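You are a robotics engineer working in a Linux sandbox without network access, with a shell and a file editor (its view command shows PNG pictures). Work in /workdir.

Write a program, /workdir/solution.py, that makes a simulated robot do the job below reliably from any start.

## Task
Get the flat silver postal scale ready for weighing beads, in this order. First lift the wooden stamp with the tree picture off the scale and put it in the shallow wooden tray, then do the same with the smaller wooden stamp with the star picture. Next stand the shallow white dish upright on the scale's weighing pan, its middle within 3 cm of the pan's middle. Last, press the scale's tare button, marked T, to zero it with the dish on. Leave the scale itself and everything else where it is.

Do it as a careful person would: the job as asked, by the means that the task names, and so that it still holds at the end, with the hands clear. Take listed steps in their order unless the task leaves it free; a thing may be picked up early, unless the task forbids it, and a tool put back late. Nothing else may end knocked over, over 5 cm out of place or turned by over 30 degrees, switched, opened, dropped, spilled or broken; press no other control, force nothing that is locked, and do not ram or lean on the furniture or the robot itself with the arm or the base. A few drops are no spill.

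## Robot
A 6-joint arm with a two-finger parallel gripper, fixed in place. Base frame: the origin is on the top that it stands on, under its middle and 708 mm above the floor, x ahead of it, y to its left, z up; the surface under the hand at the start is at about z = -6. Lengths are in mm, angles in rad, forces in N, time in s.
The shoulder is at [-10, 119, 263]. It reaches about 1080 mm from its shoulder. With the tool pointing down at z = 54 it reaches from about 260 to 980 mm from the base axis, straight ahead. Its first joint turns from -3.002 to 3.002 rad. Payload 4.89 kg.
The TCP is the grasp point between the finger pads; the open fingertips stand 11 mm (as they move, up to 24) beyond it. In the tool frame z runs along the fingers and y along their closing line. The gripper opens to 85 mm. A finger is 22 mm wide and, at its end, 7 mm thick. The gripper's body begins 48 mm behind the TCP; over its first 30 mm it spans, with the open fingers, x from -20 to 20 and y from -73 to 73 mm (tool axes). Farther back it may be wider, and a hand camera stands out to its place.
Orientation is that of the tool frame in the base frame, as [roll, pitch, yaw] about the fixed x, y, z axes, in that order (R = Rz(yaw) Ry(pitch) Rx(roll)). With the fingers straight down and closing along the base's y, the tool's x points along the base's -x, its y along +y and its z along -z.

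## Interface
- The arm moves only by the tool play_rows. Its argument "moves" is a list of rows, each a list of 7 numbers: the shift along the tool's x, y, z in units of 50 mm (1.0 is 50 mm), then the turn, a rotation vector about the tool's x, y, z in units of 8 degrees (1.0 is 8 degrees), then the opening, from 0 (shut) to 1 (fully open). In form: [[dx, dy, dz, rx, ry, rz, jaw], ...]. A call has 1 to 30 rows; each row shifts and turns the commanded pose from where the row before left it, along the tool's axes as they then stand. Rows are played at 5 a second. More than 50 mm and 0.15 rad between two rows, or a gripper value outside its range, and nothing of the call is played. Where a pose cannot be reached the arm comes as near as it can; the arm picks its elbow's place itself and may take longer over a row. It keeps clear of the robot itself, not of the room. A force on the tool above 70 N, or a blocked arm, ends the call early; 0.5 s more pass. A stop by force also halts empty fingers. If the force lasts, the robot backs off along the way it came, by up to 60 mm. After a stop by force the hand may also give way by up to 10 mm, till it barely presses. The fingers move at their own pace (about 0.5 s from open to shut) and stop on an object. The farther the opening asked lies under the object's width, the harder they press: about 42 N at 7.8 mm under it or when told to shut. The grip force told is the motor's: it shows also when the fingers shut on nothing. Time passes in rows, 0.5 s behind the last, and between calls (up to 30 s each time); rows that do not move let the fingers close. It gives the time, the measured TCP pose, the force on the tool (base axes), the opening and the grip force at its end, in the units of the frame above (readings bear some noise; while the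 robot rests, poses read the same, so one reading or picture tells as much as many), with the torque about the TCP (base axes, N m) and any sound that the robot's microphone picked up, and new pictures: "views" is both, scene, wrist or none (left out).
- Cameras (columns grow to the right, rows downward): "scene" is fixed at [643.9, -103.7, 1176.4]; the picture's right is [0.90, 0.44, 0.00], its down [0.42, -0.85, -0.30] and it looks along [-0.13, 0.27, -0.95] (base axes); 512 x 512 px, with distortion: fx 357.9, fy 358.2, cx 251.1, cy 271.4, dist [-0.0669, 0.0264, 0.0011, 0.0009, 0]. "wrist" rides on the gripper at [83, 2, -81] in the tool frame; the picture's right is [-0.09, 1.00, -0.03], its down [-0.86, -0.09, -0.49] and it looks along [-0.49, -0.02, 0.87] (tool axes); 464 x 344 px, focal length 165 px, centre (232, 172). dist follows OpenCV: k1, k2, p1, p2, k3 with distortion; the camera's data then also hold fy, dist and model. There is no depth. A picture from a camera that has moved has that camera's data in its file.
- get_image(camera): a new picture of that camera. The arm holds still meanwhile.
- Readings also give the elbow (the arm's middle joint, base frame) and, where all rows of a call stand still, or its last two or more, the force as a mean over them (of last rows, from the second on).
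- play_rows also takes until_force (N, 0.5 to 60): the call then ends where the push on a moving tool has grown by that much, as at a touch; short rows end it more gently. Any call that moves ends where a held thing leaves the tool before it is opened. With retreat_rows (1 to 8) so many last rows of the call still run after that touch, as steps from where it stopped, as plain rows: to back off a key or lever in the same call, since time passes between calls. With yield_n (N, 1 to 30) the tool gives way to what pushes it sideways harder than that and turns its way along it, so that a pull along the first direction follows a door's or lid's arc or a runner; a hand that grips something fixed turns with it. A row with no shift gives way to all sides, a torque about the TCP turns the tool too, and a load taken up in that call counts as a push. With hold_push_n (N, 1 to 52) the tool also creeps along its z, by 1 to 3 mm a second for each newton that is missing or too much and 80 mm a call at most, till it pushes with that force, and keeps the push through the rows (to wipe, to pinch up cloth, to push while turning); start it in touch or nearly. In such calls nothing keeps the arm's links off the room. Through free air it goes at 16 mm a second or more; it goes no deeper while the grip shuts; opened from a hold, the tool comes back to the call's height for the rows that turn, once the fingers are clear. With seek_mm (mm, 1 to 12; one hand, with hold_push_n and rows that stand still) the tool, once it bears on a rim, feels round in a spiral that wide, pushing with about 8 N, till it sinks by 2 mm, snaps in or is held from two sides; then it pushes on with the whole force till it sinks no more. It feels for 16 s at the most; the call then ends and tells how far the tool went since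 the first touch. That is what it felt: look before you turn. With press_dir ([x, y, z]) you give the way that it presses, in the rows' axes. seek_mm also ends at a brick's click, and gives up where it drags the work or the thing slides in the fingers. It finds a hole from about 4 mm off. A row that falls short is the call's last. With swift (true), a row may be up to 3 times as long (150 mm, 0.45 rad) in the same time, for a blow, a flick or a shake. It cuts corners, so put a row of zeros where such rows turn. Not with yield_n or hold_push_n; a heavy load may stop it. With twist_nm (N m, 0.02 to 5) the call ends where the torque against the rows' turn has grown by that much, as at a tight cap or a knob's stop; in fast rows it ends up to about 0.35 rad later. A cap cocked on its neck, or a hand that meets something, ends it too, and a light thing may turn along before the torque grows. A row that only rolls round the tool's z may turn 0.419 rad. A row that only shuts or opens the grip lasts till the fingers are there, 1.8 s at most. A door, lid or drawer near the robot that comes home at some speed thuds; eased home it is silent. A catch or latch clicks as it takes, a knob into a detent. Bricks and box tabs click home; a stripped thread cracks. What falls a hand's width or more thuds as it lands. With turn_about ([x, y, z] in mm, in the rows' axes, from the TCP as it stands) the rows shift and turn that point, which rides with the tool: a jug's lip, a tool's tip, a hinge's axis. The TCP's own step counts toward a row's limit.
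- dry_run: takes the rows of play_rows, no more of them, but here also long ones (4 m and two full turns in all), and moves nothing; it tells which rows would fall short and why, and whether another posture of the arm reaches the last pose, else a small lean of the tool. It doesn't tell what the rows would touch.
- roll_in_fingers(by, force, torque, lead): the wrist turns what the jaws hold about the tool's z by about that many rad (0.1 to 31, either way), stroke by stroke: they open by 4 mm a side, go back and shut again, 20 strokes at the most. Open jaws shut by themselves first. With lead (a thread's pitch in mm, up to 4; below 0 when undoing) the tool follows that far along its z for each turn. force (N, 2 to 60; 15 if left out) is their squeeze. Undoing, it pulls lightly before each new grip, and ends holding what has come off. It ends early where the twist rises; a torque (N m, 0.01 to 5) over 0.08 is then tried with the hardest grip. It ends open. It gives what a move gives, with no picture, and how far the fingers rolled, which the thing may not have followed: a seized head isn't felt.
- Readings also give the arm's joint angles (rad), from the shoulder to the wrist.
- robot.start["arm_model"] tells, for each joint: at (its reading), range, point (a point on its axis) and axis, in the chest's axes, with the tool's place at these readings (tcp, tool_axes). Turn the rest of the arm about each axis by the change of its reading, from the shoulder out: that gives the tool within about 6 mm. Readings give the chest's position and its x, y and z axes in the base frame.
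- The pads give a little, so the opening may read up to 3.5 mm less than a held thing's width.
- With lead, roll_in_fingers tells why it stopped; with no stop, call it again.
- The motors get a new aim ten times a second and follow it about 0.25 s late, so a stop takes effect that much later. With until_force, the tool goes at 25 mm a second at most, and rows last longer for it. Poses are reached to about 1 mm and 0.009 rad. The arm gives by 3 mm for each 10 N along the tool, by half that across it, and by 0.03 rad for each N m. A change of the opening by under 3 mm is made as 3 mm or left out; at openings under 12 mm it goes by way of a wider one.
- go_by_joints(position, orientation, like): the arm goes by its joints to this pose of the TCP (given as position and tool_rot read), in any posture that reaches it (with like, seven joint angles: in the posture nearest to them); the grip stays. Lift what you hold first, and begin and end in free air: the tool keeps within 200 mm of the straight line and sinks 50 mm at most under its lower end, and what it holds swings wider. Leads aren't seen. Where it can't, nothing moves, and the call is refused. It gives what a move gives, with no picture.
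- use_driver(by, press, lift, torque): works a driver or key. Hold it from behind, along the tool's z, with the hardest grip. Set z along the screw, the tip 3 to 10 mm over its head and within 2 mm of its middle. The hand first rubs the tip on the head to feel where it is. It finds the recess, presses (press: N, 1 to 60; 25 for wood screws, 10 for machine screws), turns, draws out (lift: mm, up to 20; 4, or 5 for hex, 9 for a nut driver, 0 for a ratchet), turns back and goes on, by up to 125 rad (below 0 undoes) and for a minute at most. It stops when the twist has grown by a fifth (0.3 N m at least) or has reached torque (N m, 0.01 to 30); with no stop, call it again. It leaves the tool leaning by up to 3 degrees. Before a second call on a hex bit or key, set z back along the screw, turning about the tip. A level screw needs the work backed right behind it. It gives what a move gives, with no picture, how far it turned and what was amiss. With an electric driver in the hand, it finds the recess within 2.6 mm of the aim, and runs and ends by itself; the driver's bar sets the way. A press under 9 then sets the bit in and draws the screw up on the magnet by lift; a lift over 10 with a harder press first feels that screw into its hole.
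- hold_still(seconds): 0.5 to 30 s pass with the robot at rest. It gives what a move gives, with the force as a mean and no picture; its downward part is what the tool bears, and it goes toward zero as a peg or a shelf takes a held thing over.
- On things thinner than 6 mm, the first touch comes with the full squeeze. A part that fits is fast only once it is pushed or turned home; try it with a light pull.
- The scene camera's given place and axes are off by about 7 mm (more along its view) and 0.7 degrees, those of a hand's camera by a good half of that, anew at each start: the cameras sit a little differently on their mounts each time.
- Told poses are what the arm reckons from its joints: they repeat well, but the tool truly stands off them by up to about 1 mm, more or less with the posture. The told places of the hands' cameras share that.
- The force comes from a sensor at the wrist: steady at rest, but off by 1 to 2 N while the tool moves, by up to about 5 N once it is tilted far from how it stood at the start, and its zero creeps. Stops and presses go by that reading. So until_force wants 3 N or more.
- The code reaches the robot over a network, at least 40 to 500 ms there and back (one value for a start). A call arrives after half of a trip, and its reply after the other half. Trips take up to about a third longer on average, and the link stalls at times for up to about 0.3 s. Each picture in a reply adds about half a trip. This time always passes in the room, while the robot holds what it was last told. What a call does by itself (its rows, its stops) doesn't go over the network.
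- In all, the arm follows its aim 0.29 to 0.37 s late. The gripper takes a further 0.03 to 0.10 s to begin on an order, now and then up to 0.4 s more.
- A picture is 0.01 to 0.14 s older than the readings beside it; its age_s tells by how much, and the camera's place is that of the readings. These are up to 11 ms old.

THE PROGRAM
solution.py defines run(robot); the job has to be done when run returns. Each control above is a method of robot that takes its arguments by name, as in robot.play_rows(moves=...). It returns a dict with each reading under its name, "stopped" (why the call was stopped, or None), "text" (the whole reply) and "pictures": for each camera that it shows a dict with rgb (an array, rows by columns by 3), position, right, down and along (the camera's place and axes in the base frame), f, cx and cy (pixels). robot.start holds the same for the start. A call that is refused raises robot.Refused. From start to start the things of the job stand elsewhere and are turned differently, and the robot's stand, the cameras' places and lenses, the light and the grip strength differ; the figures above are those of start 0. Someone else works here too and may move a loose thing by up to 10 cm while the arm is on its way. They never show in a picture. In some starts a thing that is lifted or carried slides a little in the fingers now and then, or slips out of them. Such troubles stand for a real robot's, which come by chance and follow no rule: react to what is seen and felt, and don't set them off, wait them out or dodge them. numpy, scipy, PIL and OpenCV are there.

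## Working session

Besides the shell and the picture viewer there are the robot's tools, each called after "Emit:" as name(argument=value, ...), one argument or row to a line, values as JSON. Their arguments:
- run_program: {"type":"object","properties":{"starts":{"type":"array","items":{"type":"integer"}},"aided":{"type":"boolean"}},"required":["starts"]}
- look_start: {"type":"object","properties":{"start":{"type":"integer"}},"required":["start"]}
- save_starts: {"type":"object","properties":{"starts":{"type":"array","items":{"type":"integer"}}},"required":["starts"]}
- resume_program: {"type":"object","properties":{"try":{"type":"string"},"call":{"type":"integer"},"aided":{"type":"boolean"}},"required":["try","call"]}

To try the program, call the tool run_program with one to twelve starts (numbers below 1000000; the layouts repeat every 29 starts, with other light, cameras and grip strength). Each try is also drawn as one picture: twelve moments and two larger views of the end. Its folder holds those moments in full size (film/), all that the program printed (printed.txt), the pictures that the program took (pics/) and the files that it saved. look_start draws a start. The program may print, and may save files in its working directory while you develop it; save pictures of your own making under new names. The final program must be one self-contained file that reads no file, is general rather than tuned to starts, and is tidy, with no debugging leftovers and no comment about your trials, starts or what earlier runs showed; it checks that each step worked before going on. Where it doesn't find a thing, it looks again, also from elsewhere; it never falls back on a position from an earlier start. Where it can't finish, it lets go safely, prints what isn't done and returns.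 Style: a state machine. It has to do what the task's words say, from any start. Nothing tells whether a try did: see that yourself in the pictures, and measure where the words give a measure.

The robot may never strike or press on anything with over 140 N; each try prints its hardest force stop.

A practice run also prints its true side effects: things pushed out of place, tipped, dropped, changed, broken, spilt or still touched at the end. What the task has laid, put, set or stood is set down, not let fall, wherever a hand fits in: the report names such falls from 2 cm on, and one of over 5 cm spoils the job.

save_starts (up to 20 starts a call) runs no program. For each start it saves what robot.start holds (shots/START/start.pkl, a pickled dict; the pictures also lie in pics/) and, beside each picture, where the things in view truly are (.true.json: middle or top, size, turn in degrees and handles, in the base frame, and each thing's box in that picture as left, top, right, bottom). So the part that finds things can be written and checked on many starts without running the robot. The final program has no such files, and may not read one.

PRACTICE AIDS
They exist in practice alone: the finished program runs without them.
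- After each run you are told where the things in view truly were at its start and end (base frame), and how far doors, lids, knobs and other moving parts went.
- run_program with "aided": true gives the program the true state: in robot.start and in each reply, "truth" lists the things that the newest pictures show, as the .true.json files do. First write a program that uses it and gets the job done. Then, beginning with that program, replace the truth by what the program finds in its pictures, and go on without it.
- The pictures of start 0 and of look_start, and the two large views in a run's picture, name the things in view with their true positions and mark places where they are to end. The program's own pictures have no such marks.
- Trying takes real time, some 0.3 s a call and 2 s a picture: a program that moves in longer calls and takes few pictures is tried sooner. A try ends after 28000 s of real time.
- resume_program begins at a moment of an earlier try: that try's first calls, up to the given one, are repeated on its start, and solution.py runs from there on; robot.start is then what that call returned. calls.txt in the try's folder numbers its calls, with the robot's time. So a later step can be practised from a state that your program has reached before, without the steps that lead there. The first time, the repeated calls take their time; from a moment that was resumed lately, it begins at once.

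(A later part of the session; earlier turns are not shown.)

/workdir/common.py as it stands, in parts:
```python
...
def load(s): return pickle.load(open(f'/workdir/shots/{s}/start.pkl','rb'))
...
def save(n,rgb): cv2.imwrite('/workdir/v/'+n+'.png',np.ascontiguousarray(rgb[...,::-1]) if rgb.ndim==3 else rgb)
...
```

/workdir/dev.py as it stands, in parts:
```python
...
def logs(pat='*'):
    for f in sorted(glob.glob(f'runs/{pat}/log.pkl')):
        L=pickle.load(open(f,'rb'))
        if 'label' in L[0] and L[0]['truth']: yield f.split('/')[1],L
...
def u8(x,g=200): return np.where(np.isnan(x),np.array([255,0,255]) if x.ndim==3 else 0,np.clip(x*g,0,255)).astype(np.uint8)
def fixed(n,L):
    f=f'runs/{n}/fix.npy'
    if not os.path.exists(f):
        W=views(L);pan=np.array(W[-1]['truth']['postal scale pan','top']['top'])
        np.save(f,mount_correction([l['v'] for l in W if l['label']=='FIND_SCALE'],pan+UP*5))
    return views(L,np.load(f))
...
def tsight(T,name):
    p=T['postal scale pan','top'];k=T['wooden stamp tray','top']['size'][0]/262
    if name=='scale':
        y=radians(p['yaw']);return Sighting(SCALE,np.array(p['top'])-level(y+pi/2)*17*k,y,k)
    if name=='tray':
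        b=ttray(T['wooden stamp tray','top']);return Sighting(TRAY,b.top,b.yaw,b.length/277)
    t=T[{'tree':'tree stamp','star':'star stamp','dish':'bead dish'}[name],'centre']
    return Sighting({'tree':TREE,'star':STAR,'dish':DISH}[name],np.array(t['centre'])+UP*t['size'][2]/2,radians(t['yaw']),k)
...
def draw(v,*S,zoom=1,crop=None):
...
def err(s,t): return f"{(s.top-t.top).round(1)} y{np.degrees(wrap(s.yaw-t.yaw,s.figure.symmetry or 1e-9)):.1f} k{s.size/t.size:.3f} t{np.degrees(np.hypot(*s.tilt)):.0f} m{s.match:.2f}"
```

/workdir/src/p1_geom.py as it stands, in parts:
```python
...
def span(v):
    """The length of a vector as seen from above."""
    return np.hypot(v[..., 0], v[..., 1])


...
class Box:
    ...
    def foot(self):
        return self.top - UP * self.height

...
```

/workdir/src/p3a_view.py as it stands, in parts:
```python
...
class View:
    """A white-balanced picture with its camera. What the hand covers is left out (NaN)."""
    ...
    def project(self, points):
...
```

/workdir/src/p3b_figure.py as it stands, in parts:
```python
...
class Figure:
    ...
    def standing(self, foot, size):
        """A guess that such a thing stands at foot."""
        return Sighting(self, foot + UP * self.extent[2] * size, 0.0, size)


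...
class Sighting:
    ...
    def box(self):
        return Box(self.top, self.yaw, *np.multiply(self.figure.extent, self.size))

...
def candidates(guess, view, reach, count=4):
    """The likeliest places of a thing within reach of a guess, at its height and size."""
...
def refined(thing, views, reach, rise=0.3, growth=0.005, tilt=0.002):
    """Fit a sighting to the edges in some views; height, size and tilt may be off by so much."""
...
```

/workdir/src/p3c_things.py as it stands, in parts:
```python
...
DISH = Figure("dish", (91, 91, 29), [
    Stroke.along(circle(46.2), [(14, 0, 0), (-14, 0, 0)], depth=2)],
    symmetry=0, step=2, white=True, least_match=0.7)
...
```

```bash
cd /workdir; cat runs/012_start0/notes.txt; grep -A3 PRESS runs/012_start2/notes.txt; wc -l src/p*.py
```

```text
FIND_SCALE #2 t=0
   #2 scale m0.90 t0 err 0.4 -0.7 7.4 y-0.3 k0.985
   #5 tree  m0.90 t0/0 err 0.7 0.3 -1.3 y-0.1 k0.994
   #5 tree  m0.91 t0/0 err 0.7 0.1 -1.3 y-0.2 k0.990
   #5 star  m0.93 t0/0 err -0.3 0.4 -1.2 y0.1 k1.000
   #5 star  m0.93 t0/0 err -0.0 0.2 -1.3 y0.3 k0.996
 = scale m0.86 t0 err 0.5 -0.1 -1.2 y-0.5 k0.996
FIND_TRAY #6 t=26
   #6 tray m1.00 t0 err -0.5 -0.4 -1.2 y-0.6 k1.001
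   #7 tray m1.00 t0 err -0.5 -0.4 -1.2 y-0.5 k1.003
 = tray m0.95 t0 err 1.0 -0.1 -1.7 y-0.6 k1.003 clutter [(22, 0), (149, 32), (106, 42)]
APPROACH_STAMP #9 t=42
   room 20.0 z 23.5
   #9 star  m0.90 t0/0 err -0.4 0.9 -1.3 y0.2 k0.996
   #9 tree  m0.93 t0/0 err 0.4 0.7 -1.3 y-0.0 k0.990
PICK_STAMP #10 t=46
   reply heard=None stopped=None z=36.1 F=[ 2. -1.  0.] w=74.0
CARRY_STAMP #11 t=54
   #11 tray m0.96 t0 err -1.6 2.9 -1.8 y-0.5 k0.998
PLACE_STAMP #12 t=59
   #11 tree  m0.90 t11/9 err 0.2 -0.2 -1.1 y-0.2 k0.986
   #11 tree  m0.90 t11/9 err 0.2 -0.2 -1.2 y-0.2 k0.986
   room 20.0 z 31.8
   #12 tree  m0.94 t12/9 err 0.3 -0.7 -0.3 y-0.5 k0.986
   #12 tree  m0.94 t11/9 err 0.3 -0.7 -0.4 y-0.5 k0.986
   room 20.0 z 31.2
   reply heard=None stopped=stopped in row 17: the force on the tool z=35.7 F=[1. 0. 1.] w=59.2
CHECK_STAMP #14 t=74
   #14 tree  m0.93 t1/0 err 1.0 -0.3 -2.0 y-0.5 k0.986
APPROACH_STAMP #15 t=79
   room 20.0 z 26.4
   #15 star  m0.92 t0/0 err -0.1 0.5 -1.2 y0.1 k0.993
PICK_STAMP #16 t=83
   reply heard=None stopped=None z=36.8 F=[ 2. -1. -0.] w=50.8
FIND_STAMP #17 t=92
   #18 star  m0.94 t1/0 err 0.4 -0.2 -0.7 y0.8 k0.998
   #18 star  m0.95 t0/0 err -2.8 -1.3 1.8 y0.6 k0.996
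   #18 star  m0.93 t1/0 err 2.4 0.7 -3.0 y0.6 k0.998
   #18 star  m0.94 t1/0 err 1.1 -0.1 -1.4 y0.5 k0.996
 = star  m0.94 t0/0 err 0.7 -0.2 -1.0 y0.5 k0.999
APPROACH_STAMP #19 t=100
   room 20.0 z 26.4
   #19 star  m0.92 t0/0 err 0.6 -0.1 -0.9 y0.5 k0.991
PICK_STAMP #20 t=106
   reply heard=None stopped=None z=37.5 F=[ 2. -0. -0.] w=50.8
CARRY_STAMP #21 t=113
   #21 tray m0.99 t0 err -1.7 2.5 -1.9 y-0.5 k0.994
PLACE_STAMP #22 t=118
   #21 star  m0.88 t1/0 err 0.7 0.3 0.2 y0.4 k0.985
   #21 star  m0.88 t1/0 err 0.7 0.4 0.1 y0.4 k0.985
   #21 tree  m0.86 t1/0 err 0.9 -0.8 -2.0 y-1.1 k0.989
   room 20.0 z 25.2
   #22 star  m0.86 t6/0 err -0.6 -0.7 -0.3 y-0.9 k0.985
   #22 star  m0.85 t4/0 err -0.4 -0.5 -0.8 y-0.9 k0.985
   #22 tree  m0.93 t1/0 err 0.9 -0.5 -2.0 y-0.4 k0.986
   room 20.0 z 25.2
   reply heard=None stopped=stopped in row 17: the force on the tool z=26.3 F=[2. 0. 1.] w=35.2
CHECK_STAMP #24 t=134
   #24 star  m0.90 t0/0 err 0.2 -0.2 -1.8 y0.1 k0.985
FIND_DISH #25 t=139
   #27 dish m0.98 t1/0 err 0.1 0.5 -1.2 y0.0 k0.996
   #27 dish m0.76 t9/0 err 11.0 -2.5 13.9 y-0.0 k0.996
   #27 dish m0.85 t2/0 err 0.2 1.5 -2.1 y-0.0 k0.996
   #27 dish m0.56 t4/0 err -2.9 6.1 15.0 y-0.0 k0.996
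 = dish m0.90 t0/0 err 0.3 0.7 -1.5 y0.0 k0.996
APPROACH_DISH #28 t=150
   #28 dish m0.88 t0/0 err 0.0 -0.3 -1.5 y0.0 k1.001
PICK_DISH #29 t=154
   reply heard=None stopped=None z=29.6 F=[ 0. -1.  1.] w=29.9
PLACE_DISH #29 t=164
   reply heard=None stopped=stopped in row 14: the force on the tool z=44.9 F=[-1. -1.  1.] w=5.3
CHECK_DISH #29 t=174
   #30 scale m0.91 t0 err 0.6 -0.2 -1.2 y-0.7 k0.996
   #30 dish m0.96 t0/0 err 0.2 0.3 -0.7 y-0.0 k1.001
 = dish m0.93 t0/0 err 0.2 0.3 0.7 y0.0 k1.001
PRESS_TARE #31 t=180
   reply heard=click stopped=stopped in row 8: the force on the tool  z=36.9 F=[-1.  0.  4.] w=0.0
CHECK_ZERO #31 t=189
   #31 scale m0.91 t0 err 0.7 -0.0 -1.2 y-0.7 k0.995
   #31 dish m0.90 t0/0 err 0.2 0.2 0.7 y-0.0 k1.001
PRESS_TARE #27 t=145
   reply heard=click stopped=stopped in row 8: the force on the tool  z=41.9 F=[1. 1. 4.] w=0.0
CHECK_ZERO #27 t=154
   #27 scale m0.89 t0 err 0.3 -0.3 0.1 y0.0 k0.995
   18 src/p0_head.py
  121 src/p1_geom.py
  175 src/p2_arm.py
   10 src/p3_stub.py
  137 src/p3a_view.py
  205 src/p3b_figure.py
   91 src/p3c_things.py
  151 src/p4_plan.py
  221 src/p5_aided.py
  469 src/p5_job.py
   55 src/p9_log.py
 1653 total
```

View /workdir/runs/012_start0/film.png

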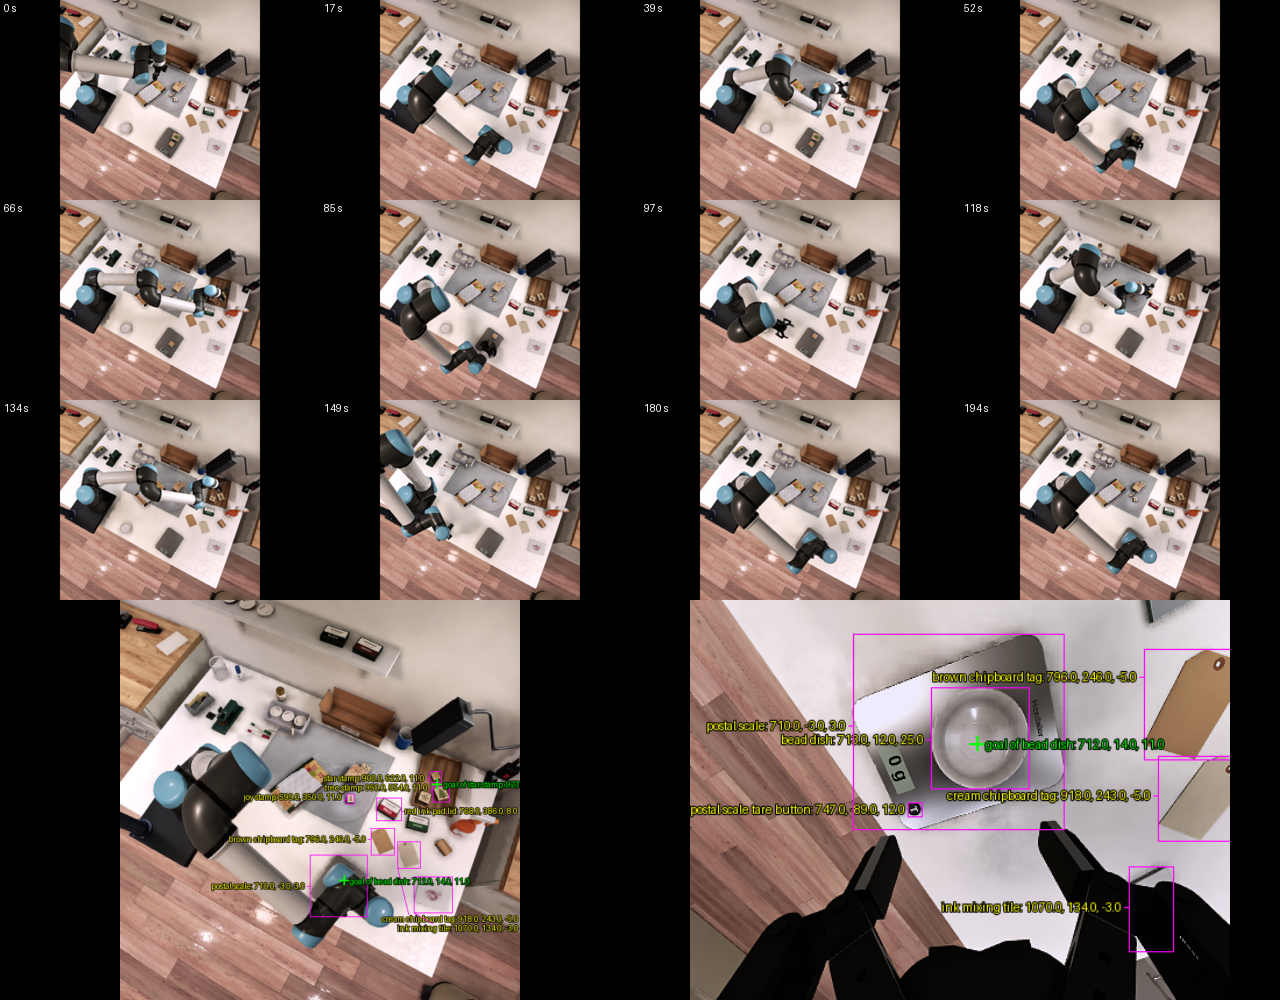

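```bash
cd /workdir; sed -n 45,62p runs/012_start0/calls.txt | cut -c1-120; cat > t_a.py <<'E'
from dev import *
ims=[]
for n,L in logs('012*'):
    W=fixed(n,L)
    for l in W:
        if l['label']=='PICK_STAMP':
            for nm in ('tree','star'):
                t=tsight(l['truth'],nm)
                if span(t.top-l['v'].hand.p)<35:
                    a=refined(t,[l['v']],4,growth=.02);print(n,nm,err(a,t));ims.append(draw(l['v'],a,zoom=2,crop=240))
save('a',np.hstack(ims))
E
python t_a.py
```

```text
45 88.9 s get_image
46 90.4 s play_rows
47 92.2 s play_rows
48 93.7 s play_rows
49 97.5 s play_rows
50 97.7 s get_image
51 99.7 s play_rows
52 100.0 s get_image
53 101.8 s dry_run
54 105.7 s play_rows
55 105.9 s get_image
56 107.9 s play_rows
57 111.4 s play_rows
58 111.7 s get_image
59 113.3 s play_rows
60 115.0 s play_rows
61 118.3 s play_rows
62 118.7 s get_image
012_start0 tree [ 0.2  0.5 -0. ] y-0.1 k0.975 t0 m0.94
012_start0 star [ 0.2 -0.1 -0. ] y0.5 k0.977 t0 m0.87
012_start2 tree [ 0.2  0.2 -0. ] y-0.1 k0.994 t0 m0.93
012_start2 star [ 0.1  0.8 -0. ] y-0.2 k0.994 t0 m0.85
```

View /workdir/v/a.png

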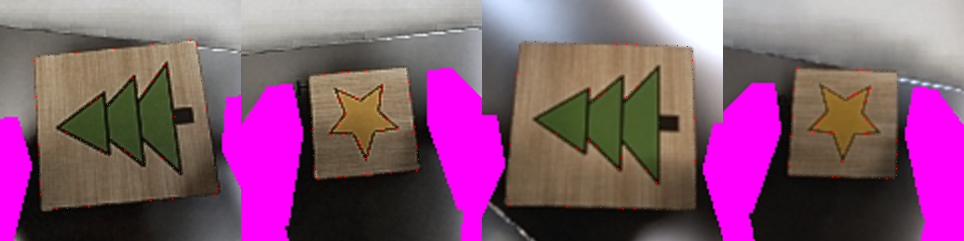

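```bash
cd /workdir; cat > summ.py <<'E'
import sys,glob,re,pickle,numpy as np
NORM='FS FT AS PIS CS PLS CHS AS PIS CS PLS CHS FD AD PID PLD CHD PT CZ'
AB=dict(FIND_SCALE='FS',FIND_TRAY='FT',APPROACH_STAMP='AS',PICK_STAMP='PIS',CARRY_STAMP='CS',PLACE_STAMP='PLS',CHECK_STAMP='CHS',FIND_DISH='FD',APPROACH_DISH='AD',PICK_DISH='PID',PLACE_DISH='PLD',CHECK_DISH='CHD',PRESS_TARE='PT',CHECK_ZERO='CZ')
for f in sorted(glob.glob(f'runs/{sys.argv[1]}/notes.txt'),key=lambda f:(f[5:8],int(re.findall(r'start(\d+)',f)[0]))):
    N=open(f).read().split('\n');seq=' '.join(AB.get(l.split()[0],l.split()[0]) for l in N if l[:1].isupper())
    L=pickle.load(open(f.replace('notes.txt','log.pkl'),'rb'))
    eq=[l[3:].replace(' t0 err','') for l in N if l.startswith(' = ')]
    tl={k:max([l['truth'].get((k,'centre'),{}).get('tilt',0) for l in L]) for k in ('tree stamp','star stamp','bead dish')}
    print(f.split('/')[1][9:],'normal' if seq==NORM else seq,'pics',len(L),'room',min([float(l.split()[1]) for l in N if l.startswith('   room')] or [99]),'tilt',*tl.values(),'|',' | '.join(e.split(' clutter')[0] for e in eq[:2]))
E
python summ.py '012*'; python - <<'E'
import pickle
L=pickle.load(open('/workdir/runs/012_start0/log.pkl','rb'))
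print([l['truth']['star stamp','centre']['centre'] for l in L[15:18]])
E
```

```text
0 FS FT AS PIS CS PLS CHS AS PIS FIND_STAMP AS PIS CS PLS CHS FD AD PID PLD CHD PT CZ pics 32 room 20.0 tilt 9 0 0 | scale m0.86 0.5 -0.1 -1.2 y-0.5 k0.996 | tray m0.95 1.0 -0.1 -1.7 y-0.6 k1.003
2 normal pics 28 room 20.0 tilt 0 0 0 | scale m0.85 -0.0 0.2 0.0 y0.1 k0.995 | tray m0.96 -2.1 0.1 -0.1 y-0.3 k0.996
[[728.0, -7.0, 22.0], [727.0, 62.0, 22.0], [727.0, 62.0, 22.0]]
```

Emit:
run_program(
  starts=[7,18,23,21,20,4,19,22],
  aided=true,
)

```text
start 7: the program ran to its end; ended at 174 s after 96 calls; force stops 0; side effects: none; picture: runs/013_start7/film.png
truly, at the start (base frame, mm): tree stamp middle [577.0, -336.0, 31.0], turned 173.0 degrees; wooden stamp tray top [1197.0, -7.0, 6.0], turned -40.0 degrees; star stamp middle [562.0, -461.0, 31.0], turned -165.0 degrees; bead dish middle [286.0, -159.0, 16.0], turned 121.0 degrees; postal scale pan top [546.0, -376.0, 18.0], turned -36.0 degrees; postal scale tare button middle [530.0, -497.0, 20.0], slid to -0.0 (shut 0.0, open 2.0); joy stamp middle [666.0, -5.0, 18.0], turned -101.0 degrees; humbug stamp middle [650.0, 49.0, 16.0], turned -151.0 degrees; gingerbread stamp middle [715.0, 108.0, 43.0], turned -139.0 degrees; brown chipboard tag middle [751.0, -218.0, 1.0], turned 13.0 degrees; holly stamp middle [702.0, 108.0, 19.0], turned -99.0 degrees; red ink pad lid middle [852.0, -116.0, 15.0], turned -50.0 degrees; red ink pad middle [852.0, -116.0, 8.0], turned -50.0 degrees; small cellophane bag middle [754.0, 110.0, 17.0]; large cellophane bag middle [459.0, 107.0, 20.0]; bauble stamp middle [774.0, 134.0, 19.0], turned -47.0 degrees
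truly, at the end (base frame, mm): tree stamp middle [1135.0, 25.0, 18.0], turned -175.0 degrees; wooden stamp tray top [1197.0, -7.0, 6.0], turned -40.0 degrees; star stamp middle [1075.0, 14.0, 18.0], turned -129.0 degrees; bead dish middle [546.0, -378.0, 35.0], turned 136.0 degrees; postal scale pan top [546.0, -377.0, 18.0], turned -36.0 degrees; postal scale tare button middle [530.0, -497.0, 20.0], slid to -0.0 (shut 0.0, open 2.0); postal scale middle [536.0, -392.0, 9.0], turned -36.0 degrees; ink mixing tile middle [864.0, -420.0, 3.0], turned -31.0 degrees; brown chipboard tag middle [751.0, -218.0, 1.0], turned 13.0 degrees; cream chipboard tag middle [872.0, -278.0, 1.0], turned -46.0 degrees
truly, parts that move: postal scale tare button slides from 0 (shut) to 2 (open) mm: -0 at the start, -0 to 2.1 on the way, -0 at the end; small spray bottle trigger turns from 0 (shut) to 20 (open) degrees: -0 at the start, -0 to -0 on the way, -0 at the end; mailing box right flap turns from 0 (shut) to 106 (open) degrees: 106 at the start, 106 to 106 on the way, 106 at the end; video light switch turns from -12 (shut) to 12 (open) degrees: 12 at the start, 12 to 12 on the way, 12 at the end
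The stamps are in the tray, the dish is on the pan and the scale reads zero.

start 18: the program ran to its end; ended at 196 s after 98 calls; force stops 0; side effects: none; picture: runs/013_start18/film.png
truly, at the start (base frame, mm): tree stamp middle [584.0, -350.0, 27.0], turned -42.0 degrees; wooden stamp tray top [1186.0, 21.0, 2.0], turned 41.0 degrees; star stamp middle [552.0, -440.0, 27.0], turned -112.0 degrees; bead dish middle [240.0, -280.0, 12.0], turned -169.0 degrees; postal scale pan top [582.0, -386.0, 15.0], turned -48.0 degrees; large cellophane bag middle [493.0, 111.0, 16.0]; white wrapping paper middle [462.0, 116.0, 18.0]; paper gift bag middle [474.0, 125.0, 10.0]; glass craft board middle [601.0, 200.0, -1.0], turned -40.0 degrees; humbug stamp middle [690.0, 50.0, 12.0], turned -152.0 degrees; gingerbread stamp middle [757.0, 112.0, 40.0], turned -140.0 degrees; holly stamp middle [743.0, 112.0, 15.0], turned -100.0 degrees; joy stamp middle [706.0, -5.0, 15.0], turned -102.0 degrees; small cellophane bag middle [797.0, 113.0, 13.0]; bauble stamp middle [818.0, 138.0, 15.0], turned -48.0 degrees; mailing box front flap middle [792.0, 362.0, 103.0], turned to 116.0 degrees (shut 0.0, open 116.0)
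truly, at the end (base frame, mm): tree stamp middle [1134.0, 25.0, 15.0], turned -72.0 degrees; wooden stamp tray top [1186.0, 21.0, 2.0], turned 41.0 degrees; star stamp middle [1126.0, -65.0, 15.0], turned -85.0 degrees; bead dish middle [583.0, -388.0, 31.0], turned -121.0 degrees; postal scale pan top [582.0, -386.0, 15.0], turned -48.0 degrees; postal scale tare button middle [539.0, -504.0, 16.0], slid to -0.0 (shut 0.0, open 2.0); postal scale middle [568.0, -399.0, 5.0], turned -48.0 degrees; brown chipboard tag middle [778.0, -227.0, -4.0], turned -7.0 degrees; ink mixing tile middle [963.0, -511.0, -1.0], turned -94.0 degrees; cream chipboard tag middle [911.0, -254.0, -4.0], turned -29.0 degrees
truly, parts that move: mailing box front flap turns from 0 (shut) to 116 (open) degrees: 116 at the start, 116 to 116 on the way, 116 at the end; postal scale tare button slides from 0 (shut) to 2 (open) mm: -0 at the start, -0 to 1.3 on the way, -0 at the end; mailing box right flap turns from 0 (shut) to 106 (open) degrees: 106 at the start, 106 to 106 on the way, 106 at the end; video light switch turns from -12 (shut) to 12 (open) degrees: 12 at the start, 12 to 12 on the way, 12 at the end
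The stamps are in the tray, the dish is on the pan and the scale reads zero.

start 23: the program ran to its end; ended at 182 s after 97 calls; force stops 0; side effects: none; picture: runs/013_start23/film.png
truly, at the start (base frame, mm): tree stamp middle [620.0, -528.0, 24.0], turned -22.0 degrees; wooden stamp tray top [1177.0, -193.0, 1.0], turned -50.0 degrees; star stamp middle [517.0, -470.0, 24.0], turned 131.0 degrees; bead dish middle [357.0, -209.0, 10.0], turned -133.0 degrees; postal scale pan top [582.0, -496.0, 13.0], turned -56.0 degrees; postal scale tare button middle [529.0, -595.0, 14.0], slid to -0.0 (shut 0.0, open 2.0); postal scale middle [568.0, -505.0, 4.0], turned -56.0 degrees
truly, at the end (base frame, mm): tree stamp middle [1126.0, -168.0, 12.0], turned -96.0 degrees; star stamp middle [1069.0, -156.0, 12.0], turned 130.0 degrees; bead dish middle [579.0, -497.0, 28.0], turned -118.0 degrees; postal scale pan top [582.0, -496.0, 13.0], turned -56.0 degrees; postal scale tare button middle [529.0, -595.0, 14.0], slid to -0.0 (shut 0.0, open 2.0); postal scale middle [567.0, -505.0, 4.0], turned -56.0 degrees; brown chipboard tag middle [767.0, -392.0, -4.0], turned -71.0 degrees; cream chipboard tag middle [870.0, -439.0, -4.0], turned -87.0 degrees; ink mixing tile middle [936.0, -627.0, -1.0], turned -41.0 degrees; joy stamp middle [731.0, -178.0, 12.0], turned -107.0 degrees; red ink pad lid middle [878.0, -284.0, 9.0], turned -44.0 degrees
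truly, parts that move: postal scale tare button slides from 0 (shut) to 2 (open) mm: -0 at the start, -0 to 1.6 on the way, -0 at the end; mailing box front flap turns from 0 (shut) to 116 (open) degrees: 116 at the start, 116 to 116 on the way, 116 at the end; mailing box right flap turns from 0 (shut) to 106 (open) degrees: 106 at the start, 106 to 106 on the way, 106 at the end; video light switch turns from -12 (shut) to 12 (open) degrees: 12 at the start, 12 to 12 on the way, 12 at the end
The stamps are in the tray, the dish is on the pan and the scale reads zero.

start 21: the program ran to its end; ended at 138 s after 74 calls; force stops 0; side effects: pen pot was pushed out of place; embosser was pushed out of place; picture: runs/013_start21/film.png
truly, at the start (base frame, mm): tree stamp middle [475.0, -407.0, 20.0], turned 98.0 degrees; wooden stamp tray top [1066.0, -136.0, -3.0], turned 140.0 degrees; star stamp middle [559.0, -473.0, 20.0], turned -129.0 degrees; bead dish middle [154.0, -196.0, 6.0], turned 96.0 degrees; postal scale pan top [529.0, -426.0, 9.0], turned -60.0 degrees; postal scale tare button middle [468.0, -523.0, 10.0], slid to -0.0 (shut 0.0, open 2.0); white wrapping paper middle [435.0, 38.0, 11.0]; large cellophane bag middle [463.0, 32.0, 10.0]; paper gift bag middle [446.0, 46.0, 4.0]; joy stamp middle [650.0, -85.0, 8.0], turned -105.0 degrees; humbug stamp middle [639.0, -34.0, 6.0], turned -155.0 degrees; postal scale middle [514.0, -435.0, 0.0], turned -60.0 degrees; glass craft board middle [566.0, 107.0, -6.0], turned -43.0 degrees; gingerbread stamp middle [703.0, 18.0, 32.0], turned -143.0 degrees; holly stamp middle [690.0, 19.0, 9.0], turned -103.0 degrees; brown chipboard tag middle [726.0, -271.0, -8.0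], turned -52.0 degrees
truly, at the end (base frame, mm): tree stamp middle [1092.0, -145.0, 8.0], turned 92.0 degrees; wooden stamp tray top [1066.0, -136.0, -3.0], turned 140.0 degrees; star stamp middle [1010.0, -101.0, 8.0], turned -87.0 degrees; bead dish middle [154.0, -196.0, 6.0], turned 96.0 degrees; postal scale pan top [529.0, -426.0, 9.0], turned -60.0 degrees; postal scale tare button middle [468.0, -523.0, 10.0], slid to -0.0 (shut 0.0, open 2.0); pen pot middle [184.0, 877.0, 39.0], turned -43.0 degrees; glue stick middle [289.0, 749.0, 38.0], turned -43.0 degrees; embossing press middle [173.0, 582.0, 36.0], turned -71.0 degrees; tape dispenser middle [52.0, 638.0, 26.0], turned 32.0 degrees; embossing die middle [141.0, 571.0, 26.0], slid to 0.0 (shut 0.0, open 10.0); embossing press lever middle [107.0, 559.0, 106.0], turned to -0.0 degrees (shut 0.0, open 23.0); greeting card middle [-20.0, 997.0, 100.0]; lid middle [474.0, 562.0, 53.0], turned -43.0 degrees; bead jar middle [474.0, 562.0, 24.0], turned -43.0 degrees; ribbon spool middle [427.0, 475.0, 7.0], turned -58.0 degrees
truly, parts that move: postal scale tare button slides from 0 (shut) to 2 (open) mm: -0 at the start, -0 to -0 on the way, -0 at the end; video light switch turns from -12 (shut) to 12 (open) degrees: 12 at the start, 12 to 12 on the way, 12 at the end; mailing box right flap turns from 0 (shut) to 106 (open) degrees: 106 at the start, 106 to 106 on the way, 106 at the end; embossing die slides from 0 (shut) to 10 (open) mm: 0 at the start, 0 to 0 on the way, 0 at the end; embossing press lever turns from 0 (shut) to 23 (open) degrees: -0 at the start, -0 to -0 on the way, -0 at the end
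Stopping, as the arm was stopped (stopped in row 5: the arm was blocked; the commanded pose is now the measured one). Not done: stand the dish on the pan; zero the scale.

start 20: the program ran to its end; ended at 182 s after 99 calls; force stops 0; side effects: none; picture: runs/013_start20/film.png
truly, at the start (base frame, mm): tree stamp middle [430.0, -13.0, 21.0], turned 143.0 degrees; wooden stamp tray top [836.0, 625.0, -2.0], turned -9.0 degrees; star stamp middle [552.0, 8.0, 21.0], turned 94.0 degrees; bead dish middle [207.0, 117.0, 7.0], turned 5.0 degrees; postal scale pan top [494.0, 34.0, 10.0], turned -12.0 degrees; postal scale tare button middle [525.0, -75.0, 11.0], slid to -0.0 (shut 0.0, open 2.0); postal scale middle [491.0, 17.0, 1.0], turned -12.0 degrees
truly, at the end (base frame, mm): tree stamp middle [881.0, 630.0, 9.0], turned 138.0 degrees; wooden stamp tray top [836.0, 625.0, -2.0], turned -9.0 degrees; star stamp middle [799.0, 611.0, 9.0], turned 139.0 degrees; bead dish middle [492.0, 31.0, 25.0], turned 34.0 degrees; postal scale pan top [494.0, 34.0, 10.0], turned -12.0 degrees; postal scale tare button middle [525.0, -75.0, 11.0], slid to -0.0 (shut 0.0, open 2.0); postal scale middle [491.0, 17.0, 1.0], turned -12.0 degrees; brown chipboard tag middle [568.0, 260.0, -7.0], turned -34.0 degrees; ink mixing tile middle [856.0, 171.0, -4.0], turned 39.0 degrees; cream chipboard tag middle [727.0, 304.0, -7.0], turned -13.0 degrees; joy stamp middle [401.0, 382.0, 9.0], turned -66.0 degrees; red ink pad lid middle [579.0, 410.0, 6.0], turned -10.0 degrees
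truly, parts that move: postal scale tare button slides from 0 (shut) to 2 (open) mm: -0 at the start, -0 to 1.8 on the way, -0 at the end; small spray bottle trigger turns from 0 (shut) to 20 (open) degrees: -0 at the start, -0 to -0 on the way, -0 at the end; bottom left small parts cabinet drawer slides from 0 (shut) to 120 (open) mm: 0 at the start, 0 to 0 on the way, 0 at the end; third left small parts cabinet drawer slides from 0 (shut) to 120 (open) mm: 0 at the start, 0 to 0 on the way, 0 at the end
The stamps are in the tray, the dish is on the pan and the scale reads zero.

start 4: the program ran to its end; ended at 167 s after 94 calls; force stops 0; side effects: none; picture: runs/013_start4/film.png
truly, at the start (base frame, mm): tree stamp middle [553.0, -1.0, 26.0], turned -51.0 degrees; wooden stamp tray top [753.0, 752.0, 0.0], turned -82.0 degrees; star stamp middle [655.0, 18.0, 26.0], turned 59.0 degrees; bead dish middle [343.0, -54.0, 10.0], turned -157.0 degrees; postal scale pan top [574.0, 60.0, 13.0], turned 23.0 degrees; postal scale tare button middle [671.0, -19.0, 14.0], slid to -0.0 (shut 0.0, open 2.0); postal scale middle [581.0, 42.0, 3.0], turned 23.0 degrees; brown chipboard tag middle [612.0, 365.0, -5.0], turned -27.0 degrees; joy stamp middle [400.0, 426.0, 13.0], turned -58.0 degrees; cream chipboard tag middle [748.0, 320.0, -5.0], turned -39.0 degrees
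truly, at the end (base frame, mm): tree stamp middle [786.0, 708.0, 13.0], turned -36.0 degrees; wooden stamp tray top [753.0, 752.0, 0.0], turned -82.0 degrees; star stamp middle [730.0, 792.0, 13.0], turned 60.0 degrees; bead dish middle [576.0, 66.0, 30.0], turned -129.0 degrees; postal scale pan top [574.0, 60.0, 13.0], turned 23.0 degrees; postal scale tare button middle [671.0, -19.0, 14.0], slid to -0.0 (shut 0.0, open 2.0); postal scale middle [581.0, 42.0, 3.0], turned 23.0 degrees; ink mixing tile middle [894.0, 207.0, -2.0], turned -17.0 degrees; cream chipboard tag middle [748.0, 320.0, -5.0], turned -39.0 degrees; brown chipboard tag middle [612.0, 365.0, -5.0], turned -27.0 degrees
truly, parts that move: postal scale tare button slides from 0 (shut) to 2 (open) mm: -0 at the start, -0 to 0.8 on the way, -0 at the end; video light switch turns from -12 (shut) to 12 (open) degrees: 12 at the start, 12 to 12 on the way, 12 at the end; mailing box right flap turns from 0 (shut) to 106 (open) degrees: 106 at the start, 106 to 106 on the way, 106 at the end
The stamps are in the tray, the dish is on the pan and the scale reads zero.

start 19: the program ran to its end; ended at 155 s after 94 calls; force stops 0; side effects: none; picture: runs/013_start19/film.png
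truly, at the start (base frame, mm): tree stamp middle [807.0, -42.0, 27.0], turned -57.0 degrees; wooden stamp tray top [967.0, 665.0, 2.0], turned -102.0 degrees; star stamp middle [723.0, -47.0, 27.0], turned -142.0 degrees; bead dish middle [333.0, -118.0, 12.0], turned 168.0 degrees; postal scale pan top [769.0, 26.0, 15.0], turned 14.0 degrees; postal scale tare button middle [850.0, -65.0, 16.0], slid to -0.0 (shut 0.0, open 2.0); joy stamp middle [640.0, 382.0, 14.0], turned -64.0 degrees; large cellophane bag middle [407.0, 344.0, 16.0]; white wrapping paper middle [381.0, 330.0, 18.0]; humbug stamp middle [595.0, 415.0, 12.0], turned -114.0 degrees; paper gift bag middle [385.0, 344.0, 10.0]; gingerbread stamp middle [610.0, 503.0, 40.0], turned -102.0 degrees; holly stamp middle [599.0, 494.0, 15.0], turned -62.0 degrees; glass craft board middle [437.0, 477.0, -1.0], turned -2.0 degrees; postal scale middle [773.0, 8.0, 5.0], turned 14.0 degrees; small cellophane bag middle [640.0, 528.0, 13.0]
truly, at the end (base frame, mm): tree stamp middle [928.0, 622.0, 14.0], turned -40.0 degrees; wooden stamp tray top [967.0, 665.0, 2.0], turned -102.0 degrees; star stamp middle [893.0, 561.0, 14.0], turned -103.0 degrees; bead dish middle [770.0, 22.0, 31.0], turned -148.0 degrees; postal scale pan top [769.0, 26.0, 15.0], turned 14.0 degrees; postal scale tare button middle [850.0, -65.0, 16.0], slid to -0.0 (shut 0.0, open 2.0); postal scale middle [773.0, 8.0, 5.0], turned 14.0 degrees; cream chipboard tag middle [974.0, 260.0, -3.0], turned -7.0 degrees; brown chipboard tag middle [842.0, 311.0, -3.0], turned -1.0 degrees
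truly, parts that move: postal scale tare button slides from 0 (shut) to 2 (open) mm: -0 at the start, -0 to 1.1 on the way, -0 at the end; mailing box front flap turns from 0 (shut) to 116 (open) degrees: 116 at the start, 116 to 116 on the way, 116 at the end; mailing box right flap turns from 0 (shut) to 106 (open) degrees: 106 at the start, 106 to 106 on the way, 106 at the end
The stamps are in the tray, the dish is on the pan and the scale reads zero.

start 22: the program ran to its end; ended at 185 s after 94 calls; force stops 0; side effects: none; picture: runs/013_start22/film.png
truly, at the start (base frame, mm): tree stamp middle [806.0, -286.0, 28.0], turned 100.0 degrees; wooden stamp tray top [1104.0, 404.0, 2.0], turned -9.0 degrees; star stamp middle [946.0, -243.0, 28.0], turned -152.0 degrees; bead dish middle [441.0, -244.0, 13.0], turned 119.0 degrees; postal scale pan top [884.0, -245.0, 15.0], turned -22.0 degrees; large cellophane bag middle [515.0, 124.0, 17.0]; white wrapping paper middle [487.0, 110.0, 19.0]; paper gift bag middle [491.0, 124.0, 10.0]; glass craft board middle [550.0, 261.0, -1.0], turned -4.0 degrees; heart ribbon middle [280.0, 385.0, 17.0]; mailing box front flap middle [609.0, 506.0, 105.0], turned to 116.0 degrees (shut 0.0, open 116.0); gingerbread stamp middle [730.0, 281.0, 41.0], turned -103.0 degrees; ribbon spool middle [327.0, 475.0, 14.0], turned 111.0 degrees; humbug stamp middle [711.0, 191.0, 13.0], turned -116.0 degrees; holly stamp middle [718.0, 273.0, 16.0], turned -64.0 degrees; red marker cap middle [189.0, 312.0, 4.0], turned -86.0 degrees
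truly, at the end (base frame, mm): tree stamp middle [1053.0, 394.0, 15.0], turned 119.0 degrees; wooden stamp tray top [1104.0, 404.0, 2.0], turned -9.0 degrees; star stamp middle [989.0, 370.0, 15.0], turned -152.0 degrees; bead dish middle [885.0, -244.0, 32.0], turned 102.0 degrees; postal scale pan top [884.0, -245.0, 15.0], turned -22.0 degrees; postal scale tare button middle [898.0, -371.0, 17.0], slid to -0.0 (shut 0.0, open 2.0); postal scale middle [877.0, -263.0, 6.0], turned -22.0 degrees; ink mixing tile middle [1175.0, -111.0, 0.0], turned -21.0 degrees; brown chipboard tag middle [971.0, 67.0, -3.0], turned -14.0 degrees
truly, parts that move: mailing box front flap turns from 0 (shut) to 116 (open) degrees: 116 at the start, 116 to 116 on the way, 116 at the end; postal scale tare button slides from 0 (shut) to 2 (open) mm: -0 at the start, -0 to 1.5 on the way, -0 at the end; mailing box right flap turns from 0 (shut) to 106 (open) degrees: 106 at the start, 106 to 106 on the way, 106 at the end
The stamps are in the tray, the dish is on the pan and the scale reads zero.
```

```bash
cd /workdir; python summ.py '013*'; sed -n '/^FIND_DISH/,$p' runs/013_start21/notes.txt; cat > t_a.py <<'E'
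from dev import *
ims=[]
for n,L in logs('01[23]*'):
    W=fixed(n,L);t=tsight(L[-1]['truth']|{('bead dish','centre'):L[3]['truth']['bead dish','centre']},'dish')
    V=[View(l['pic']) for l in L if l['camera']=='scene']+[l['v'] for l in W[:5]]
    o=[]
    for v in V:
        C=candidates(DISH.standing(np.array([500,0,t.box.foot[2]]),t.size),v,800,8)
        o.append('%.2f/%.2f'%(max([c.match for c in C if span(c.top-t.top)<50]+[0]),max([c.match for c in C if span(c.top-t.top)>=50]+[0])))
    print(n,*o)
    if n.endswith('21'): save('a',np.hstack([u8(V[1].rgb)[:512],np.vstack([cv2.resize(u8(V[2].rgb),(345,256)),cv2.resize(u8(V[3].rgb),(345,256))])]))
E
python t_a.py
```

```text
4 normal pics 28 room 20.0 tilt 0 0 0 | scale m0.80 -1.1 -0.7 -0.5 y0.1 k0.994 | tray m0.98 -0.5 -2.8 -0.4 y0.2 k0.990
7 normal pics 28 room 1.7 tilt 0 1 0 | scale m0.84 0.1 0.3 -0.6 y-0.0 k0.994 | tray m0.97 -0.3 0.4 -0.8 y-0.1 k0.997
18 normal pics 29 room 0.3 tilt 0 0 0 | scale m0.84 0.5 0.6 -0.1 y-0.2 k0.996 | tray m0.92 -0.8 0.4 0.4 y0.3 k0.998
19 normal pics 28 room 9.4 tilt 0 0 0 | scale m0.79 -0.3 -0.2 1.1 y-0.2 k0.993 | tray m0.98 -0.4 -0.7 1.8 y-0.2 k0.999
20 normal pics 30 room 20.0 tilt 0 3 0 | scale m0.83 -0.5 0.6 -1.5 y-0.5 k0.998 | tray m0.97 -1.8 -1.0 -1.1 y-0.5 k0.997
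21 FS FT AS PIS CS PLS CHS AS PIS CS PLS CHS FD AD FD pics 26 room 20.0 tilt 0 0 0 | scale m0.80 0.4 -0.5 -0.8 y-0.5 k0.998 | tray m0.94 -0.4 -0.3 -0.1 y0.2 k1.002
22 normal pics 28 room 9.9 tilt 0 2 0 | scale m0.84 -1.1 0.1 1.0 y0.6 k0.992 | tray m0.97 -1.6 -0.7 1.4 y0.5 k0.997
23 normal pics 28 room 0.5 tilt 8 2 0 | scale m0.86 -0.6 0.9 -0.6 y0.3 k0.998 | tray m0.95 -1.7 -0.1 0.2 y0.2 k0.997
FIND_DISH #21 t=114
   #23 dish m0.16 t1/0 err 32.1 980.8 -1.4 y-0.0 k0.998
   #23 dish m0.99 t4/0 err 47.6 1098.5 20.6 y0.0 k0.998
   #23 dish m0.61 t7/0 err 56.8 1087.3 11.8 y0.0 k0.999
   #23 dish m0.91 t2/0 err 41.9 1064.4 25.6 y-0.0 k0.999
 = dish m0.78 t0/0 err 44.0 1084.7 28.9 y0.0 k1.013
APPROACH_DISH #24 t=124
   #24 dish m0.73 t0/0 err 54.7 1099.3 29.2 y0.0 k1.029
FIND_DISH #25 t=129
   reply heard=None stopped=stopped in row 5: the arm was blocked; t z=74.8 F=[-0. -1. -2.] w=85.2
012_start0 0.71/0.74 0.76/0.74 0.00/0.39 0.00/0.43 0.00/0.42 0.00/0.44 0.00/0.47
012_start2 0.73/0.56 0.70/0.52 0.78/0.51 0.00/0.33 0.52/0.32 0.69/0.51 0.00/0.87
013_start18 0.74/0.59 0.77/0.58 0.56/0.44 0.00/0.36 0.53/0.37 0.00/0.43 0.00/0.56
013_start19 0.00/0.54 0.69/0.58 0.00/0.54 0.00/0.40 0.00/0.49 0.00/0.43 0.00/0.48
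013_start20 0.78/0.59 0.00/0.60 0.84/0.50 0.00/0.54 0.72/0.43 0.00/0.50 0.00/0.55
013_start21 0.63/0.78 0.60/0.57 0.00/0.51 0.00/0.42 0.00/0.44 0.00/0.48 0.00/0.92
013_start22 0.82/0.51 0.82/0.51 0.00/0.48 0.00/0.43 0.00/0.44 0.00/0.52 0.00/0.62
013_start23 0.87/0.62 0.00/0.61 0.00/0.45 0.00/0.46 0.85/0.51 0.00/0.55 0.00/0.87
013_start4 0.75/0.51 0.78/0.48 0.71/0.60 0.00/0.42 0.72/0.62 0.00/0.34 0.00/0.51
013_start7 0.80/0.56 0.75/0.59 0.70/0.48 0.00/0.46 0.61/0.42 0.00/0.43 0.00/0.91
```

View /workdir/v/a.png

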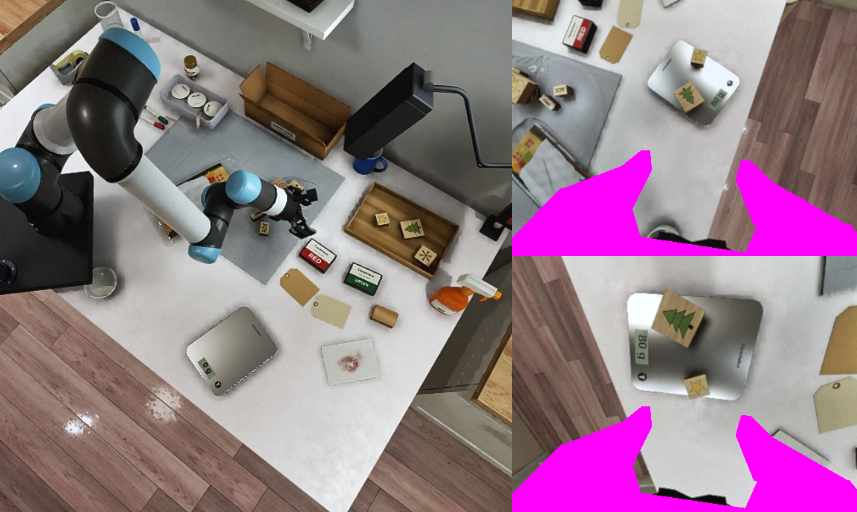

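```bash
cd /workdir; for s in 7 18 23; do grep -E "room|^PLACE_ST|^APPROACH_ST|force on" runs/013_start$s/notes.txt | sed 's/reply heard=None stopped=stopped in row//; s/: the force on the tool//' | head -12 | tr -s ' \n' ' '; echo; done; cat > t_a.py <<'E'
from dev import *
ims=[]
for s in (7,18,23):
  for n,L in logs(f'013_start{s}'):
    W=fixed(n,L);t=tsight(L[3]['truth'],'dish');v=W[4]['v']
    c=candidates(DISH.standing(np.array([500,0,t.box.foot[2]]),t.size),v,800,8)[0]
    G=lambda lab:[l['v'] for l in W if l['label']==lab]
    ims.append(np.vstack([draw(v,c)[:170],u8(G('CHECK_STAMP')[-1].rgb,250)[:270]]));print(c.top,v.project(c.top))
save('a',np.hstack(ims))
E
python t_a.py; cat t_plan.py | head -40
```

```text
APPROACH_STAMP #9 t=43 room 1.7 z 29.2 room 3.3 z 29.2 PLACE_STAMP #12 t=62 room 4.6 z 30.1 room 4.7 z 29.1 17 z=29.7 F=[ 0. -0. 1.] w=65.9 APPROACH_STAMP #15 t=81 room 5.8 z 33.0 room 5.3 z 33.0 PLACE_STAMP #18 t=100 room 5.0 z 33.6 
APPROACH_STAMP #10 t=52 room 0.3 z 27.3 room 2.6 z 27.3 PLACE_STAMP #13 t=72 room 3.6 z 28.5 room 3.5 z 28.2 18 z=28.3 F=[-0. 0. 1.] w=60.8 APPROACH_STAMP #16 t=94 room 5.4 z 30.1 room 5.3 z 30.1 PLACE_STAMP #19 t=114 room 7.0 z 32.4 
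APPROACH_STAMP #9 t=44 room 0.5 z 27.2 room 3.8 z 27.2 PLACE_STAMP #12 t=67 room 4.2 z 31.0 room 4.4 z 31.6 16 z=34.0 F=[-1. 0. -1.] w=54.0 APPROACH_STAMP #15 t=86 room 4.4 z 29.3 room 4.4 z 29.3 PLACE_STAMP #18 t=105 room 5.3 z 30.2 
[1112.31  298.46   32.  ] [162.58  54.77]
[558.46 476.92  29.  ] [178.03 150.51]
[1176.92   43.08   25.  ] [177.52  43.6 ]
from common import *
import time,types
exec(''.join(open(f'src/{n}.py').read() for n in('p0_head','p1_geom','p2_arm','p3_stub','p4_plan')))
for s in range(29):
    T=truth(s);arm=Arm(types.SimpleNamespace(start=load(s)));t=T['wooden stamp tray'];k=t['size'][0]/262;y=radians(t['yaw']);c=np.array(t['top'])
    tray=Box(c+UP*20*k,y,277*k,185*k,26*k)
    sn=Box(c+level(y)*-91.8*k+level(y+pi/2)*46.9*k+UP*22*k,y-.12,47*k,47*k,22*k)
    o=[];t0=time.time()
    for bite in (DEEP_BITE,SHORT_BITE):
      for n in (0,1):
        H=[Hold.planned(Box(c,0,59*k,53*k,22*k).quarter_turned(n),bite),Hold.planned(Box(c,0,35*k,35*k,22*k),bite)]
        r,f,h=plan_tray(arm,tray,[sn],H);o.append((round(float(r),1),int(np.degrees(h-arm.straight_heading(f)))))
    print(s,int(arm.radius(c)),o,round((time.time()-t0)/4,1))
```

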